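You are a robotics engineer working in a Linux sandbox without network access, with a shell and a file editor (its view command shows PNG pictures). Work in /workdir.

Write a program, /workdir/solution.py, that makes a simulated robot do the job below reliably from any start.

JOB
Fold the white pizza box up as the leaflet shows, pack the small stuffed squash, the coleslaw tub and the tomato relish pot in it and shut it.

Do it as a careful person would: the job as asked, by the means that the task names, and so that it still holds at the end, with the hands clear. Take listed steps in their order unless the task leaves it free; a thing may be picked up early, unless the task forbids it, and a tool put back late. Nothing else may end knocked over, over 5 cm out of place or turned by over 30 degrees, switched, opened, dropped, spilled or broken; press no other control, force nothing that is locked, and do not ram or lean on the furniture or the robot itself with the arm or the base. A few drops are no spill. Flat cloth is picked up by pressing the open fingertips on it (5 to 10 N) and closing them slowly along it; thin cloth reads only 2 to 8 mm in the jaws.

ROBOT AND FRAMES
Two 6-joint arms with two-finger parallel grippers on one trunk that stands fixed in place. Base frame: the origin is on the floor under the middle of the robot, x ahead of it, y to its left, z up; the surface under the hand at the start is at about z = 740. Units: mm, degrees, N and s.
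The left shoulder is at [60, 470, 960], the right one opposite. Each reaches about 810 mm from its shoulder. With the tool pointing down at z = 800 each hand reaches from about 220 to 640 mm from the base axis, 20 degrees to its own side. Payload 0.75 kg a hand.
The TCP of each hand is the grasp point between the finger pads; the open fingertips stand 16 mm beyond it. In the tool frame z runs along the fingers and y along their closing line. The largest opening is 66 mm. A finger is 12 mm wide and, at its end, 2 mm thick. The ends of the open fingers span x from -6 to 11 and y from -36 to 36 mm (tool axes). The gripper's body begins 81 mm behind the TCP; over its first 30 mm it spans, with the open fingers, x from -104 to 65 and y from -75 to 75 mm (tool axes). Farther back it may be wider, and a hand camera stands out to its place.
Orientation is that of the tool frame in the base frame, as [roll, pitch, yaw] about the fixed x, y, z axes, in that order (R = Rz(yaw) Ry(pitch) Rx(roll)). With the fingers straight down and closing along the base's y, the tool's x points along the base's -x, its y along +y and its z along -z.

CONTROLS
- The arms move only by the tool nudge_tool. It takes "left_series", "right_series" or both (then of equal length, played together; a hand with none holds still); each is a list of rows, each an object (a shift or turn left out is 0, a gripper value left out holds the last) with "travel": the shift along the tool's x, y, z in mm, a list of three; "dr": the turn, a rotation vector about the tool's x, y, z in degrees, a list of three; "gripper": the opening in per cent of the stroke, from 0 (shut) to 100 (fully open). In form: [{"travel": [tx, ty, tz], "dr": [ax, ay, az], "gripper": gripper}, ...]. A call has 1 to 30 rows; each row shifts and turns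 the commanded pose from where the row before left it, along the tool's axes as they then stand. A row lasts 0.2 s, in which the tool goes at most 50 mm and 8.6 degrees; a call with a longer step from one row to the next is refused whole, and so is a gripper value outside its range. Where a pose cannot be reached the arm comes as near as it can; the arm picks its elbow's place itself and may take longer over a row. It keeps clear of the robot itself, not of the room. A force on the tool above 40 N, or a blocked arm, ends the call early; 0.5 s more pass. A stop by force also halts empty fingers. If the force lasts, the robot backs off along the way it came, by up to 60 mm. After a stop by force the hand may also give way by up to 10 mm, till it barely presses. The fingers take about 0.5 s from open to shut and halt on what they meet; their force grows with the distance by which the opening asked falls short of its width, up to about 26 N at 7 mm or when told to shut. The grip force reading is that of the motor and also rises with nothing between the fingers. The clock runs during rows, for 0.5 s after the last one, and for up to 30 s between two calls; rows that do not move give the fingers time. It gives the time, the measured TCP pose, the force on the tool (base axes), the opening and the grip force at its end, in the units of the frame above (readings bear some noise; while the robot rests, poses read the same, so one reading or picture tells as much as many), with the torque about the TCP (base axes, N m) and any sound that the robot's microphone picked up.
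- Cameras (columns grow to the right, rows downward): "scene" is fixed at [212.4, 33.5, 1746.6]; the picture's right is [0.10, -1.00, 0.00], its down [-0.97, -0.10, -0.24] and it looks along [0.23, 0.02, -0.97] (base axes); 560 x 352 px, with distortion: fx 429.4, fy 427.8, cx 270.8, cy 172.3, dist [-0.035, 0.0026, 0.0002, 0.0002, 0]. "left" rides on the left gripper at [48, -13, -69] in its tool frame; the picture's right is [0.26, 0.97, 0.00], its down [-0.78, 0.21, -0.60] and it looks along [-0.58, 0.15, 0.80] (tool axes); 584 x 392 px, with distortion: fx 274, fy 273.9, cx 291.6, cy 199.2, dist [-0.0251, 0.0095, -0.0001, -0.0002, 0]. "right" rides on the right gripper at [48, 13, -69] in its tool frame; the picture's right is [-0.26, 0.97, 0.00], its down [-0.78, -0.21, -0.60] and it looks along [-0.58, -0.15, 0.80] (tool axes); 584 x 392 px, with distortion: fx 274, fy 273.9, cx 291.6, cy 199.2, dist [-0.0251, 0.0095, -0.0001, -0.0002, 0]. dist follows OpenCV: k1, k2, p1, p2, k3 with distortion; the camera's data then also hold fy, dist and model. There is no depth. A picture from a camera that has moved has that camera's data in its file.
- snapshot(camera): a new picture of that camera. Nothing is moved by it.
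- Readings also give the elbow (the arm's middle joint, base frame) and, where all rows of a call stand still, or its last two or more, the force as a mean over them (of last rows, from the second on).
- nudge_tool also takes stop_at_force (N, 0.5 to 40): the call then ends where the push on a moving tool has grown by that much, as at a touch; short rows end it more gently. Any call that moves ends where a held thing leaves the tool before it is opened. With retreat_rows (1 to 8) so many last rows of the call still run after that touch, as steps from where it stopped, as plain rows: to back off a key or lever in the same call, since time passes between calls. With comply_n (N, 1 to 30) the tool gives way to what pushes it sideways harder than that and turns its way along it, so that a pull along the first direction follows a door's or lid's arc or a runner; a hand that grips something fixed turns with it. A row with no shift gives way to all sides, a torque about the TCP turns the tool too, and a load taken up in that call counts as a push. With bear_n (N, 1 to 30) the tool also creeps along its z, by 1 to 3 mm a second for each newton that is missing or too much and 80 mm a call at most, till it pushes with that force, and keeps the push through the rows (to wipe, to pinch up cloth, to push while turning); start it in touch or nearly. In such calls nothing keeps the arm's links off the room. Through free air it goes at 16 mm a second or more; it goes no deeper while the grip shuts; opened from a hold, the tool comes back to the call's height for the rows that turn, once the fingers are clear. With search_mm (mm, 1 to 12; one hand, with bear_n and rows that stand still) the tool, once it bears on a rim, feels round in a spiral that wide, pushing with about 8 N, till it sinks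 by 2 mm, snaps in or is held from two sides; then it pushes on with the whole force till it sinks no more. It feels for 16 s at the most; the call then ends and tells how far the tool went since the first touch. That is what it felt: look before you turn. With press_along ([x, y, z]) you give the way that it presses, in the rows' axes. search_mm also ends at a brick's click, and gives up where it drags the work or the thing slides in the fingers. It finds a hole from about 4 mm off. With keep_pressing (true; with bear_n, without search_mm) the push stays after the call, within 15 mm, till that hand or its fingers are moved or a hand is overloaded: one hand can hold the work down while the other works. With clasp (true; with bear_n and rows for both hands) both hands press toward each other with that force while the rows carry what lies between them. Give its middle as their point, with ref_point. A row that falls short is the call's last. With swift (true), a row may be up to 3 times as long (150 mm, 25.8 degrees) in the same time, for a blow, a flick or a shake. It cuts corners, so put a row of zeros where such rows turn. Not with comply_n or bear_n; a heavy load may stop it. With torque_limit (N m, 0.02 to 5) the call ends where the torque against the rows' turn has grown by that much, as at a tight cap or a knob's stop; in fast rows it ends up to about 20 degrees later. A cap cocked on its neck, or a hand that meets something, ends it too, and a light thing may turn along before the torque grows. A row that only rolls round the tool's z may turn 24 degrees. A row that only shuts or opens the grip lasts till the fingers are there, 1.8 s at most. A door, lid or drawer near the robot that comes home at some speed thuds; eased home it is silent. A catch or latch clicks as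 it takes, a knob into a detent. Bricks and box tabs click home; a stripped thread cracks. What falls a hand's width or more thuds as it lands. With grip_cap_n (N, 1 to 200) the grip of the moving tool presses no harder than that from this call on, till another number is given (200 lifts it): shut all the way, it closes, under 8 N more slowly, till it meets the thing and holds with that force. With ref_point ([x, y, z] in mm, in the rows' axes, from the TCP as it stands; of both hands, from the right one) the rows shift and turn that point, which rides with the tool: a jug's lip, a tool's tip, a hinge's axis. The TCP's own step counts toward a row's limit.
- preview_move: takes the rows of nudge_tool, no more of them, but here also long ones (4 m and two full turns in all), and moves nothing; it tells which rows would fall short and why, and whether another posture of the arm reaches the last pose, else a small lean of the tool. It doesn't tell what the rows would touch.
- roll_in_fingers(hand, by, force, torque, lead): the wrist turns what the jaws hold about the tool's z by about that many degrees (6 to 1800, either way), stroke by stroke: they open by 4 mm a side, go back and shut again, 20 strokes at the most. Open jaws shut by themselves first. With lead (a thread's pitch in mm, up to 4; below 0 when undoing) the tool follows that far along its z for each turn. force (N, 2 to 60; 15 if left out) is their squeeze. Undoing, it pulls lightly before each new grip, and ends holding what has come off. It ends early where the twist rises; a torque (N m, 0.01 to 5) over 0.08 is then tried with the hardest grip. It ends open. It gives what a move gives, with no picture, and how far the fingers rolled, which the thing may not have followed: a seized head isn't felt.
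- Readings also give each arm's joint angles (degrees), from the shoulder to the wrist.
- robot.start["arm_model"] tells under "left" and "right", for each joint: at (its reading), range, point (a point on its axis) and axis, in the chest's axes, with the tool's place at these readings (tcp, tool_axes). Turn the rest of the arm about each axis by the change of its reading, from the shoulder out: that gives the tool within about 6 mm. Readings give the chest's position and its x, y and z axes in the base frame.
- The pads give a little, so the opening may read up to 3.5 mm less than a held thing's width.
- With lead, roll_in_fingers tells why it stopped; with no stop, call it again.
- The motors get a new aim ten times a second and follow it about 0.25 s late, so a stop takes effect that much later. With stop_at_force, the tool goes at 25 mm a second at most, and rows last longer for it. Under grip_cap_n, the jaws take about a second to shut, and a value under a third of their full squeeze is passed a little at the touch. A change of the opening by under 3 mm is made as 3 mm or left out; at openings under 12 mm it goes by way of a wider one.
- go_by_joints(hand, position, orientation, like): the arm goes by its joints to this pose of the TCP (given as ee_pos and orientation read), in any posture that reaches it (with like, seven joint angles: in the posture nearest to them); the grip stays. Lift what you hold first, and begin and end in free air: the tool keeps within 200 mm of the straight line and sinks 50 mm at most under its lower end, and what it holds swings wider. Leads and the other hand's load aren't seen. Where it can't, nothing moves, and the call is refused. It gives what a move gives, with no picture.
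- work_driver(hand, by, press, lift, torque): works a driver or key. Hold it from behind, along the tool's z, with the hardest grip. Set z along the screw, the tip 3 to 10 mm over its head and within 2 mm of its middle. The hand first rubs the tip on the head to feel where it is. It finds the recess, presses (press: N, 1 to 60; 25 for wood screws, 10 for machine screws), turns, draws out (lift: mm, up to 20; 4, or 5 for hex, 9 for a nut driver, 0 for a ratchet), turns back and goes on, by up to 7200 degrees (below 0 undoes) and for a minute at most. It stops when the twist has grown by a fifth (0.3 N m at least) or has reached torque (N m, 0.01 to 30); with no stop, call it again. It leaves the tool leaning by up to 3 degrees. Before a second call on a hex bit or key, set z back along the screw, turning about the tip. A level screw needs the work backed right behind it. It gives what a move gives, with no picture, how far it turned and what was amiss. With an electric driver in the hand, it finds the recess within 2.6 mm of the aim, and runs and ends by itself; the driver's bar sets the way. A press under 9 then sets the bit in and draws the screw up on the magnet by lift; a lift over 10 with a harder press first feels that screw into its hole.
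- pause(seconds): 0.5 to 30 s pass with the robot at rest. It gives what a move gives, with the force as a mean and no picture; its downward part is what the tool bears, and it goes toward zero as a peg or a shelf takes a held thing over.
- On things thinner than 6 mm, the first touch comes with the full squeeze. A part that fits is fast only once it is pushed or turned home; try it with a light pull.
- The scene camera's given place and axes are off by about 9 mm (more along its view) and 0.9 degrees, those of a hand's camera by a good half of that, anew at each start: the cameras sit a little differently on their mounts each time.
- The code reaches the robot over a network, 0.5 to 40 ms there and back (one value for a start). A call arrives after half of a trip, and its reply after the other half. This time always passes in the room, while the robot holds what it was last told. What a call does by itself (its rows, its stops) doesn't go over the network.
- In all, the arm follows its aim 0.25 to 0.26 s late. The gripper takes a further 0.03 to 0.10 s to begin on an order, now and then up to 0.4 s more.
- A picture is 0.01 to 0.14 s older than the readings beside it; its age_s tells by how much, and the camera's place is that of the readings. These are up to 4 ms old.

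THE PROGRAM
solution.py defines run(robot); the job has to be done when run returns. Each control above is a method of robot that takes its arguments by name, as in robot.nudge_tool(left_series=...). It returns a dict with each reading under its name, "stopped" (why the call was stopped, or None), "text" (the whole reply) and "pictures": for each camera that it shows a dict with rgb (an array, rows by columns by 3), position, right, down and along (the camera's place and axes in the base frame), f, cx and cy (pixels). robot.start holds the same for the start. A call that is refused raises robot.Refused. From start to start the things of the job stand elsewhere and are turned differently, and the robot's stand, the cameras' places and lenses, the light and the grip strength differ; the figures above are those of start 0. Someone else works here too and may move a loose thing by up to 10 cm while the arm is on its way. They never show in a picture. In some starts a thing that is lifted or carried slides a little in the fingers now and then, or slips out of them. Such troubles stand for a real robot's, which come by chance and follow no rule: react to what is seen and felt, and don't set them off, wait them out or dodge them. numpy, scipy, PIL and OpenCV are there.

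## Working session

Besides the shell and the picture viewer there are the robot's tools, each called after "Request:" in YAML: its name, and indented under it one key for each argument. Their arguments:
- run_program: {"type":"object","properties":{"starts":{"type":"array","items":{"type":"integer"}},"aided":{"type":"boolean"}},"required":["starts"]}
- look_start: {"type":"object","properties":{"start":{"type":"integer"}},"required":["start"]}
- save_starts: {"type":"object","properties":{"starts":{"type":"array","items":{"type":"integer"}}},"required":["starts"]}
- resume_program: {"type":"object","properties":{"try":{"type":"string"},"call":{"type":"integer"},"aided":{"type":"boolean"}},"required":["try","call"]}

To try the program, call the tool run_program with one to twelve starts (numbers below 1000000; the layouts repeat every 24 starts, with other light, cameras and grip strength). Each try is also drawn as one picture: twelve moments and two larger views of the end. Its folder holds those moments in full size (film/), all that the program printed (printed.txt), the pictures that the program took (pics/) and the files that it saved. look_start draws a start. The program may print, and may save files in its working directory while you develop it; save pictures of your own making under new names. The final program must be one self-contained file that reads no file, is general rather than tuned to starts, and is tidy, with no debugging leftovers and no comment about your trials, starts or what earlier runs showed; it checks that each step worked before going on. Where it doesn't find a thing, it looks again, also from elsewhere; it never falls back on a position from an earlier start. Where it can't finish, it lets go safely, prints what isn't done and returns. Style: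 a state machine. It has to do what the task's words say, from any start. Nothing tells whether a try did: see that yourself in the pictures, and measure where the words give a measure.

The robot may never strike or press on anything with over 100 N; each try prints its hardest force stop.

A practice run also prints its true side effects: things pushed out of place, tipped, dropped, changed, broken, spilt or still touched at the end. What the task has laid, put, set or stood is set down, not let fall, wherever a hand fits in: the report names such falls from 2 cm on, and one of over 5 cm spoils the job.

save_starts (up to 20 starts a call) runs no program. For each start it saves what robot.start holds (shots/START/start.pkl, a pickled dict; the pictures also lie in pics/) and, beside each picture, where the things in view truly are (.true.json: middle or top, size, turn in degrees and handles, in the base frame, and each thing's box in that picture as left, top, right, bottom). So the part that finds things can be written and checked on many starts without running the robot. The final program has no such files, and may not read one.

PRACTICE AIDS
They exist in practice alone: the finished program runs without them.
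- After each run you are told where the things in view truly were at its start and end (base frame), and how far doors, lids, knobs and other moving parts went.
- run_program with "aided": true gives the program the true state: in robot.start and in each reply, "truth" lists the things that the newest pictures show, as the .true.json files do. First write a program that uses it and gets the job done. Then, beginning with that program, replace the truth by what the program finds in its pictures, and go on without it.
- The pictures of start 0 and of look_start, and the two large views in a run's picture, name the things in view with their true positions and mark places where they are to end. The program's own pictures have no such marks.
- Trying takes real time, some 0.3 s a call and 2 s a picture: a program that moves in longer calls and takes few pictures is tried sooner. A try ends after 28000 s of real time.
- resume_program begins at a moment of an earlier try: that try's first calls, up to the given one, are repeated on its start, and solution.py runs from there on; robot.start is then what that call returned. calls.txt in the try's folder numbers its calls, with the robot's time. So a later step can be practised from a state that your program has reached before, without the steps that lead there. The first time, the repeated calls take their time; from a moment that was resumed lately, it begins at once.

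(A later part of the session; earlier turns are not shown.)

View /workdir/v/m.png

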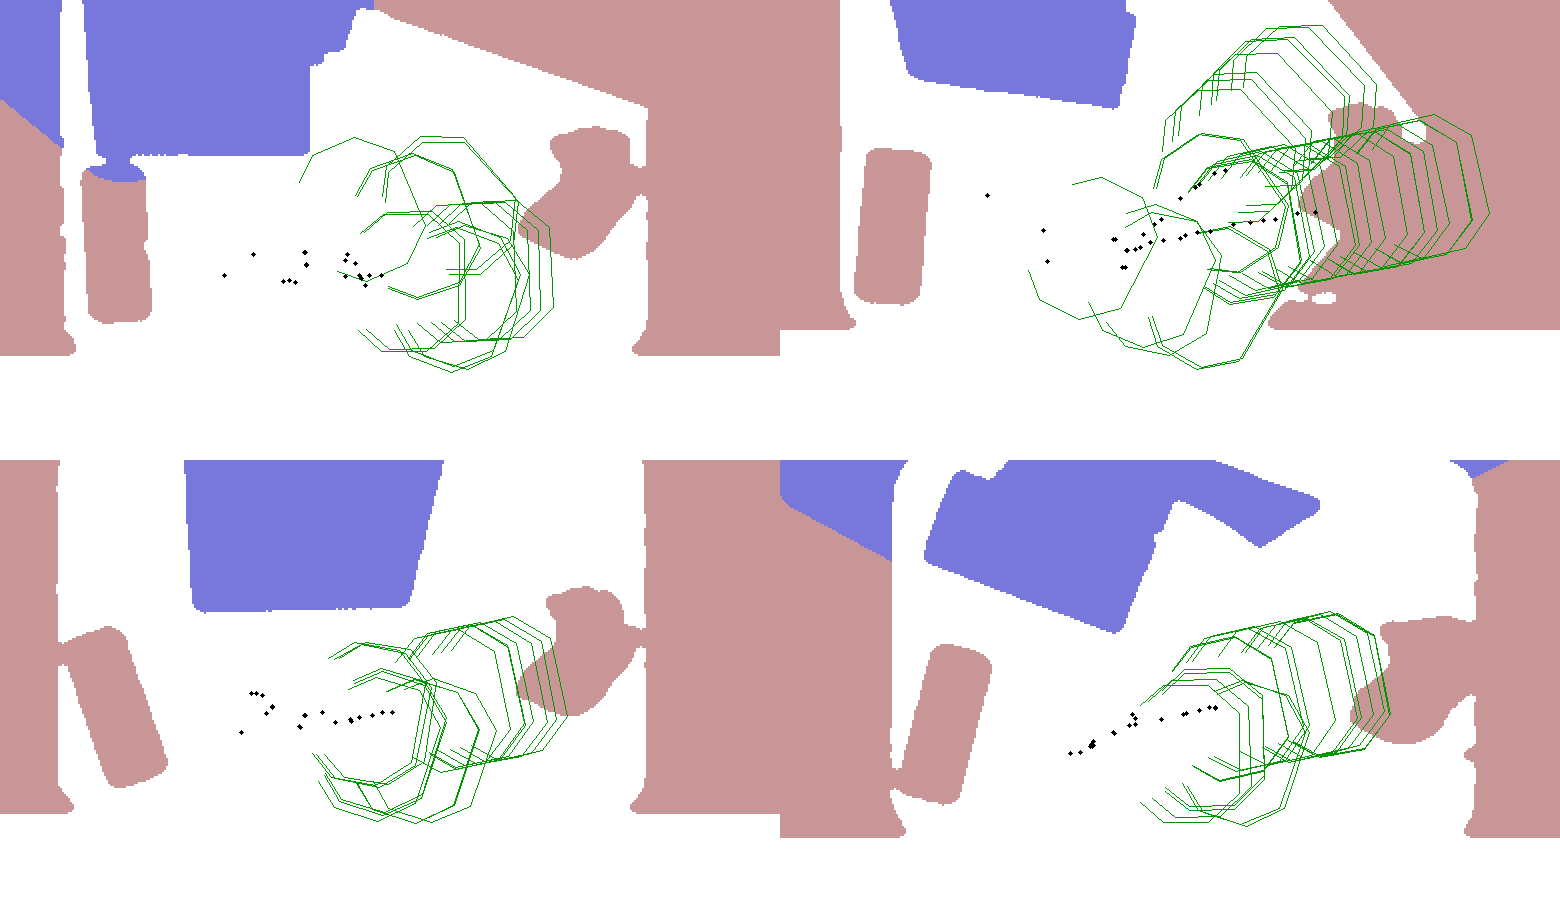

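View /workdir/runs/092_start37/film/07_676s.png

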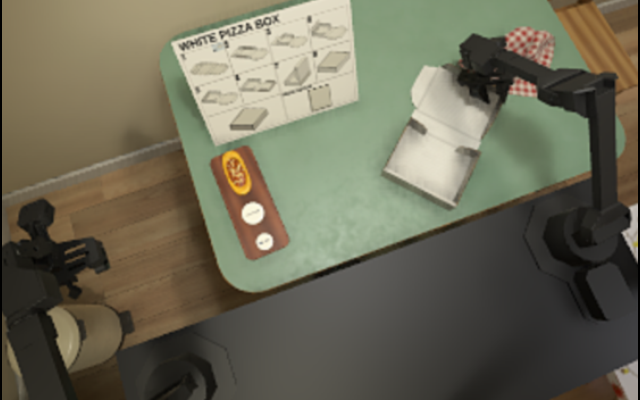

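```bash
cd /workdir; wc -l src/*; cat src/a_geom.py src/b_arm.py
```

```text
    93 src/a_geom.py
   355 src/b_arm.py
   183 src/c_card.py
   262 src/d_see.py
   120 src/e_room.py
   372 src/f_work.py
   349 src/g_fold.py
   183 src/h_lid.py
   268 src/i_pack.py
   123 src/j_main.py
  2308 total
"""Fold the pizza box, pack the food into it and shut it.

The box is followed with a hinged model that is fitted to the edges in the pictures.
The right hand folds, the left hand packs, and both tuck the lid's wings in.
Lengths are in mm, angles in degrees and forces in N.
"""
import collections
import copy
import itertools
from typing import NamedTuple

import cv2
import numpy as np
from scipy.optimize import least_squares
from scipy.sparse import csgraph, csr_matrix
from scipy.spatial import ConvexHull, cKDTree
from scipy.spatial.transform import Rotation

X, Y, Z = np.eye(3)
NOWHERE = np.zeros(3)
TABLE = 740.0


class Setback(Exception):
    """A step could not be carried out; it may be tried again."""


# ---------------------------------------------------------------- geometry

def sind(a):
    return np.sin(np.radians(a))


def cosd(a):
    return np.cos(np.radians(a))


def atand(y, x):
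    return np.degrees(np.arctan2(y, x))


def vec(*values):
    return np.array(values, float)


def norm(v):
    return np.linalg.norm(v, axis=-1)


def unit(v):
    return np.asarray(v, float) / norm(v)[..., None]


def wrap(a):
    return (a + 180) % 360 - 180


def turn(rotvec):
    return Rotation.from_rotvec(np.array(rotvec, float), degrees=True).as_matrix()


def rotvec(matrix):
    return Rotation.from_matrix(matrix).as_rotvec(degrees=True)


def about(axis, angle):
    """Rotation about the x, y or z axis (0, 1, 2) by an angle or an array of angles."""
    c, s = cosd(angle), sind(angle)
    i, j = (axis + 1) % 3, (axis + 2) % 3
    matrix = np.zeros(np.shape(c) + (3, 3))
    matrix[..., axis, axis] = 1
    matrix[..., i, i] = matrix[..., j, j] = c
    matrix[..., j, i], matrix[..., i, j] = s, -s
    return matrix


def squared_up(matrix):
    u, _, v = np.linalg.svd(matrix)
    return u @ v


def frame(along, closing):
    """Tool orientation with the fingers along one direction, closing along the other."""
    z = unit(along)
    y = unit(np.asarray(closing, float) - z * (z @ closing))
    return np.column_stack([np.cross(y, z), y, z])


def lean(heading, tilt):
    """Tool orientation with the camera facing a heading and the fingers tilted toward it."""
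    ahead = vec(cosd(heading), sind(heading), 0)
    return frame(ahead * sind(tilt) - Z * cosd(tilt), np.cross(Z, ahead))


# ---------------------------------------------------------------- arms

OPEN = 66.0
UPPER_ARM, FOREARM, HAND_LENGTH, ELBOW_OFFSET = 305.94, 300.0, 200.0, 11.31
SHOULDER = {1: vec(60, -470, 960), -1: vec(60, 470, 960)}
JOINT_LOW = vec(-174, -103, 25, -174, 8, -174)
JOINT_HIGH = vec(174, 69, 176, 174, 125, 174)
BACKLASH = vec(.14, .66, .4, .1, .2, .15)
COMPLIANCE = vec(.8, .17, .3, .6, .25, 1.5)  # degrees per N m
PLATFORM_FRONT, PLATFORM_TOP = 172.0, 842.0
HULL = np.array([(x, y * s, z) for x, y, z in [(3, 36, 15), (0, 49, -30), (0, 58, -55), (0, 76, -81), (40, 53, -81),
                                                (57, 10, -81), (-40, 53, -81), (-104, 35, -105), (-104, 35, -160),
                                                (70, 50, -160)] for s in (-1, 1)], float)


def off_platform(points):
    """How far points are from the platform that the robot stands on."""
    return np.maximum(points[..., 0] - PLATFORM_FRONT, 3 * (points[..., 2] - PLATFORM_TOP))


def fingertip(finger, width):
    """End of a finger (+1 or -1 along the tool's y, 0 midway) in the tool frame."""
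    return vec(3.1, finger * width / 2, 14.6)


def nominal_mount(side):
    """Place and axes (right, down, along) of a hand's camera in the tool frame."""
    axes = np.array([[-.259 * side, .966, 0], [-.776, -.208 * side, -.596], [-.576, -.154 * side, .803]])
    return vec(48, 13 * side, -69), squared_up(axes.T)


class Way(NamedTuple):
    """A waypoint: where a fingertip is to be, and how the hand stands and pushes there."""
    point: np.ndarray
    axes: np.ndarray
    width: float = OPEN
    finger: int = 0
    push: np.ndarray = NOWHERE
    grip: float = None  # the opening to ask for, where it is less than the width held

    def tcp(self):
        return self.point - self.axes @ fingertip(self.finger, self.width)

    def shifted(self, by):
        return self._replace(point=self.point + by)

    def placed(self, box):
        """This waypoint of the box's frame in the room."""
        return self._replace(point=box.at(*self.point), axes=box.axes @ self.axes, push=box.axes @ self.push)


def forward(side, joints):
    q = np.moveaxis(joints, -1, 0)
    waist = about(2, side * q[0])
    elbow = SHOULDER[side] + UPPER_ARM * (waist @ about(1, q[1] + ELBOW_OFFSET))[..., 2]
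    forearm = waist @ about(1, q[1] + q[2])
    axes = forearm @ about(2, side * q[3]) @ about(1, q[4]) @ about(2, side * q[5])
    return elbow + FOREARM * forearm[..., 2] + HAND_LENGTH * axes[..., 2], axes


def inverse(side, tcp, axes):
    """Joint angles for a pose or an array of poses; out of reach, the elbow comes out straight."""
    wrist = tcp - HAND_LENGTH * axes[..., 2] - SHOULDER[side]
    waist = atand(wrist[..., 1], wrist[..., 0])
    c = np.clip((norm(wrist) ** 2 - UPPER_ARM ** 2 - FOREARM ** 2) / (2 * UPPER_ARM * FOREARM), -1, 1)
    bend = np.degrees(np.arccos(c))
    upper = atand(norm(wrist[..., :2]), wrist[..., 2]) - atand(FOREARM * sind(bend), UPPER_ARM + FOREARM * c)
    m = np.swapaxes(about(2, waist) @ about(1, upper + bend), -1, -2) @ axes
    return np.stack([side * waist, upper - ELBOW_OFFSET, bend + ELBOW_OFFSET,
                     side * atand(m[..., 1, 2], m[..., 0, 2]),
                     np.degrees(np.arccos(np.clip(m[..., 2, 2], -1, 1))),
                     side * atand(m[..., 2, 1], -m[..., 2, 0])], -1)


def sag(side, q, push):
    """How far the joints must be driven on for the fingertips to push with this force."""
    tcp = forward(side, q)[0]
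    levers = np.array([forward(side, q + step)[0] - tcp for step in np.eye(6) * .01])
    return COMPLIANCE * (levers @ push) / 1000 / np.radians(.01)


class Aim(NamedTuple):
    """What a hand has been told."""
    joints: np.ndarray
    sent: tuple
    width: float
    grip: float
    play: np.ndarray = np.zeros(6)
    sag: np.ndarray = np.zeros(6)
    push: np.ndarray = NOWHERE


class Hand:
    """One arm: its readings, its calibration and the rows that take it along waypoints."""

    def __init__(self, name, reading):
        self.name = name
        self.side = 1 if name == "right" else -1
        self.camera = nominal_mount(self.side)
        self.offsets, self.shift = np.zeros(6), NOWHERE
        self.calibrated = False
        self.amends, self.twist = NOWHERE, np.eye(3)  # what the last picture or touch adds to the calibration
        self.caution = 0  # reach that is given up after moves have fallen short
        self.read(reading)
        self.restart()

    def read(self, reading):
        self.reading = (vec(*reading[self.name + "_ee_pos"]),
                        Rotation.from_euler("xyz", reading[self.name + "_orientation"], degrees=True).as_matrix())
        self.opening = reading[self.name + "_opening"]
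        self.force = vec(*reading[self.name + "_contact_force"])
        self.joints = inverse(self.side, *self.reading)

    def restart(self):
        """After a stop the robot takes the measured pose as its command."""
        self.aim = Aim(self.joints, self.reading, self.opening, self.opening)
        self.bias, self.bias_known = np.zeros(6), np.zeros(6, bool)

    def pose(self, joints=None):
        tcp, axes = forward(self.side, (self.joints if joints is None else joints) + self.offsets)
        return tcp + self.shift + self.amends, self.twist @ axes

    def solve(self, tcp, axes):
        return inverse(self.side, tcp - self.shift - self.amends, self.twist.T @ axes) - self.offsets

    def spare(self, tcps, axes):
        """About how many mm the joints have to spare along a row of poses, or along each of many rows."""
        q = self.solve(tcps, axes)
        read_tcps, read_axes = forward(self.side, q)
        spare = np.minimum(np.minimum(q - JOINT_LOW, JOINT_HIGH - q) * [3, 6, 1.7, 2, 2, 2],
                           off_platform(read_tcps[..., None, :] + HULL @ np.swapaxes(read_axes, -1, -2)).min(-1)[..., None] - 2)
        wrist = q[..., 4] * np.exp(1j * np.radians(q[..., 3]))  # it must not pass through straight between two poses
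        bend = np.abs(wrist[..., :-1, None] + np.diff(wrist)[..., None] * [.25, .5, .75]).min((-2, -1), initial=90)
        flips = np.abs(np.diff(q, axis=-2)).max((-2, -1), initial=0) > 150
        return np.minimum(spare.min((-2, -1)), 4 * (bend - JOINT_LOW[4])) - self.caution - 500 * flips

    def within_reach(self, way):
        """The waypoint, drawn toward the shoulder as far as the arm's length demands."""
        inward = unit((SHOULDER[self.side] - way.point) * [1, 1, 0])
        nearer = (way.shifted(inward * by) for by in range(0, 150, 6))
        return next((near for near in nearer if self.solve(near.tcp(), near.axes)[2] > JOINT_LOW[2] + 2), way)

    def raised(self, by):
        """The hand has turned out to be so much higher than was thought."""
        self.amends = self.amends + Z * by

    def tip(self, finger=0):
        tcp, axes = self.pose()
        return tcp + axes @ fingertip(finger, self.opening)

    def here(self):
        """The present aim as a waypoint."""
        tcp, axes = self.pose(self.aim.joints)
        return Way(tcp + axes @ fingertip(0, self.aim.width), axes, self.aim.width,
                   grip=self.aim.grip if self.aim.grip < self.aim.width - 3 else None)

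    def calibrate(self, sightings, box, known):
        """Fit the joints' offsets to pairs of joint readings and fits of a box that lay still. Returns that box.

        Unless its place is known, it is taken to lie where the readings put it on average.
        """
        relative = [(fit.box.local(fit.view.pivot), fit.box.axes.T @ fit.view.axes @ self.camera[1].T, 1 / max(fit.blur, 1.5))
                    for _, fit in sightings]
        read = np.mean([forward(self.side, joints)[0] for joints, _ in sightings], 0)

        def misfit(x):
            there, poses = box.moved(x[9:11], x[11]), [forward(self.side, joints + x[:6]) for joints, _ in sightings]
            errors = [weight * np.append(there.at(*tcp) - pose[0] - x[6:9], 3 * rotvec(there.axes @ axes @ pose[1].T))
                      for (tcp, axes, weight), pose in zip(relative, poses)]
            away = np.mean([tcp for tcp, _ in poses], 0) + x[6:9] - read
            return np.concatenate([*errors, x[:6] / [1.5, 3, 3, 3, 3, 4], x[6:9] / 20, x[9:] * [1, 1, 4] if known else away[:2]])

        result = least_squares(misfit, np.zeros(12), loss="soft_l1", f_scale=1.5)
        if np.sqrt(np.mean(result.fun[:6 * len(sightings)] ** 2)) > 2.5:
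            raise Setback(f"the {self.name} camera's pictures disagree")
        self.offsets, self.shift, self.calibrated = result.x[:6], result.x[6:9], True
        self.amends, self.twist = NOWHERE, np.eye(3)
        return box.moved(result.x[9:11], result.x[11])

    def learn_bias(self, gain=.6):
        """At rest in free air, what the joints lag by beyond their play is added to later commands."""
        if norm(self.force) < 9:
            lag, taken_up = inverse(self.side, *self.aim.sent) - self.joints - self.bias, np.abs(self.aim.play) > .95 * BACKLASH
            play = np.where(taken_up, self.aim.play, np.clip(lag, -BACKLASH, BACKLASH))
            self.bias = self.bias + np.where(self.bias_known, gain, 1) * (lag - play)
            self.bias_known = self.bias_known | taken_up

    def close_in(self):
        """Have the next row drive the joints through their play to the aim."""
        self.learn_bias(1)
        short = self.aim.joints - self.joints
        self.aim = self.aim._replace(play=np.where(np.abs(short) > BACKLASH / 6 + .03, np.sign(short) * BACKLASH, self.aim.play))

    def settle(self, push):
        """Take the pose that the hand has got to as its aim, and what it was told beyond that as this push."""
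        self.aim = self.aim._replace(joints=self.joints, push=push, sag=sag(self.side, self.joints, push))
        self.bias = inverse(self.side, *self.aim.sent) - self.joints - self.aim.play - self.aim.sag

    def rows(self, ways, step, swing):
        """Rows for the waypoints, each with the aim that holds after it."""
        aim, due, rows = self.aim, self.aim.grip, []
        for way in ways:
            start, (tcp, axes) = aim, self.pose(aim.joints)
            spin, point = rotvec(axes.T @ way.axes), tcp + axes @ fingertip(way.finger, aim.width)
            loaded = np.any(way.push) or np.any(aim.push)
            count = max(norm(way.tcp() - tcp) / step, norm(spin) / swing, norm(way.push - aim.push) / 7,
                        abs(way.width - aim.width) / (11 if loaded else OPEN), 1)
            count = int(np.ceil(count - 1e-6))
            for u in np.arange(1, count + 1) / count:
                target = Way(point + u * (way.point - point), axes @ turn(spin * u),
                             start.width + u * (way.width - start.width), way.finger,
                             (1 - u) * start.push + u * way.push)
                row, aim = self._row(aim, target)
                aim = self._with_grip(row, aim, due if way.grip is None else way.grip, 3)
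                due = target.width if way.grip is None else way.grip
                rows.append((row, aim))
        row = {"travel": [0, 0, 0]}
        aim = self._with_grip(row, aim, due, 2)
        return rows + [(row, aim)] * ("gripper" in row)

    def _row(self, aim, way):
        """One row, with the joints' play and sag under the push added to the command."""
        q = self.solve(way.tcp(), way.axes)
        beyond = np.maximum(JOINT_LOW - q, q - JOINT_HIGH)
        if np.any((beyond > 0) & (beyond > np.maximum(JOINT_LOW - aim.joints, aim.joints - JOINT_HIGH) + .2)):
            raise Setback(f"the {self.name} arm does not reach there")
        give = sag(self.side, q, way.push) if np.any(way.push) else np.zeros(6)
        play = np.clip(aim.play + 1.5 * (q - aim.joints), -BACKLASH, BACKLASH)
        play = np.clip(play + 1.5 * (give - aim.sag), -BACKLASH, BACKLASH)
        tcp, axes = forward(self.side, q + give + play + self.bias)
        sent_tcp, sent_axes = aim.sent
        travel, spin = sent_axes.T @ (tcp - sent_tcp), rotvec(sent_axes.T @ axes)
        excess = max(1, norm(spin) / 8.5, norm(travel) / 49)
        travel, spin = travel / excess, spin / excess
        sent = sent_tcp + sent_axes @ travel, sent_axes @ turn(spin)
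        return {"travel": travel.tolist(), "dr": spin.tolist()}, Aim(q, sent, way.width, aim.grip, play, give, way.push)

    @staticmethod
    def _with_grip(row, aim, opening, least):
        opening = OPEN if opening > OPEN - 3.5 else max(opening, 0)
        if abs(opening - aim.grip) < least:
            return aim
        row["gripper"] = float(100 * opening / OPEN)
        return aim._replace(grip=opening)


class Body:
    """Both hands and the robot's calls."""

    def __init__(self, robot):
        self.robot = robot
        self.left, self.right = Hand("left", robot.start), Hand("right", robot.start)
        self.hands = {-1: self.left, 1: self.right}
        self.heard = ""

    def _take(self, reply):
        for hand in self.hands.values():
            hand.read(reply)
        self.heard += "".join(line for line in reply["text"].splitlines() if line.startswith("heard"))

    def wait(self, seconds):
        self._take(self.robot.pause(seconds=seconds))

    def picture(self, camera):
        return self.robot.snapshot(camera=camera)["pictures"][camera]

    def go(self, paths, step=35, swing=8, free=False, **options):
        """Take each hand along its waypoints; tells whether the move ran to its end."""
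        series = {hand: hand.rows(ways, step, swing) for hand, ways in paths.items()}
        length = max(map(len, series.values()))
        for rows in series.values():
            rows += [({"travel": [0, 0, 0]}, rows[-1][1])] * (length - len(rows))
        for first in range(0, length, 30):
            parts = {hand: rows[first:first + 30] for hand, rows in series.items()}
            reply = self.robot.nudge_tool(**{hand.name + "_series": [row for row, _ in rows]
                                             for hand, rows in parts.items()}, **options)
            self._take(reply)
            for hand, rows in parts.items():
                hand.aim = rows[-1][1]
            fell_short = "out of reach" in reply["text"]
            if reply["stopped"] or fell_short:
                for hand in parts:
                    hand.restart()
                    hand.caution += 4 * fell_short
                if fell_short:
                    raise Setback("a move fell short")
                return False
        if free:
            for hand in series:
                hand.learn_bias()
        return True

    def move(self, hand, ways, **options):
        return self.go({hand: ways}, **options)

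    def bear(self, hand, ways, each=3, **options):
        """Waypoints under load, a few to a call, with the robot keeping up the downward push."""
        for first in range(0, len(ways), each):
            part = ways[first:first + each]
            press = -part[-1].push[2]
            keep = {"bear_n": float(press - 4), "press_along": (-part[len(part) // 2].axes[2]).tolist()}
            if not self.move(hand, part, swing=6, **(keep if press >= 18 and hand.aim.push[2] < -12 else {}), **options):
                return False
        return True

    def glide(self, hand, ways, **options):
        """A move through free air, which nothing should stop."""
        if not self.move(hand, ways, free=True, **options):
            raise Setback(f"the {hand.name} hand met something")

    def home_in(self, hand, ways, within=1.5, **options):
        """Glide along the waypoints and take out what the hand then stands beside the last one."""
        self.glide(hand, ways, **options)
        for _ in range(2):
            if norm((hand.pose()[0] - ways[-1].tcp()) * [1, 1, .5]) > within and norm(hand.force) < 9:
                hand.close_in()
                self.move(hand, ways[-1:])

    def route(self, hand, way, height):
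        """Waypoints up to a height above the table, over by the joints, and down to the waypoint."""
        start = hand.here()
        ends = [hand.within_reach(w.shifted(Z * max(0, TABLE + height - w.point[2]))) for w in (start, way)]
        first, last = (np.clip(hand.solve(w.tcp(), w.axes), JOINT_LOW + 1, JOINT_HIGH - 1) for w in ends)
        ways = []
        for u in np.linspace(0, 1, int(np.abs(last - first).max() / 20) + 2):
            tcp, axes = hand.pose(first + u * (last - first))
            point = tcp + axes @ fingertip(0, 0)
            point[2] = max(point[2], min(ends[0].point[2], ends[1].point[2]) - 5)
            ways.append(hand.within_reach(start._replace(point=point, axes=axes)))
        return ways + [way]

    def travel(self, hand, way, height=80):
        if norm(hand.tip(way.finger) - way.point) > 60:
            hand.amends, hand.twist = NOWHERE, np.eye(3)
        self.glide(hand, self.route(hand, way, height) + [way], step=45)

    def park(self, hands, height):
        """Draw hands back in front of their shoulders, clear of the work and of the scene camera's view."""
        spots = {hand: Way(vec(330, -540 * hand.side, 990), lean(0, 0)) for hand in hands}
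        paths = {hand: self.route(hand, way, height) for hand, way in spots.items() if norm(hand.tip() - way.point) > 40}
        if paths and not self.go(paths, step=45, free=True):
            raise Setback("a hand met something")

    def let_go(self):
        """Open the hands that are down at the work and draw them up out of it."""
        for hand in self.hands.values():
            way = hand.here()._replace(grip=None)
            if way.point[2] < TABLE + 230:
                opened = way._replace(width=min(OPEN, hand.opening + 25))
                back = opened.shifted(-30 * way.axes[:, 2])
                try:
                    self.move(hand, [opened, opened, back, back.shifted(Z * 70), back.shifted(Z * 70)._replace(width=OPEN)], step=20)
                except (Setback, self.robot.Refused):
                    hand.restart()
```

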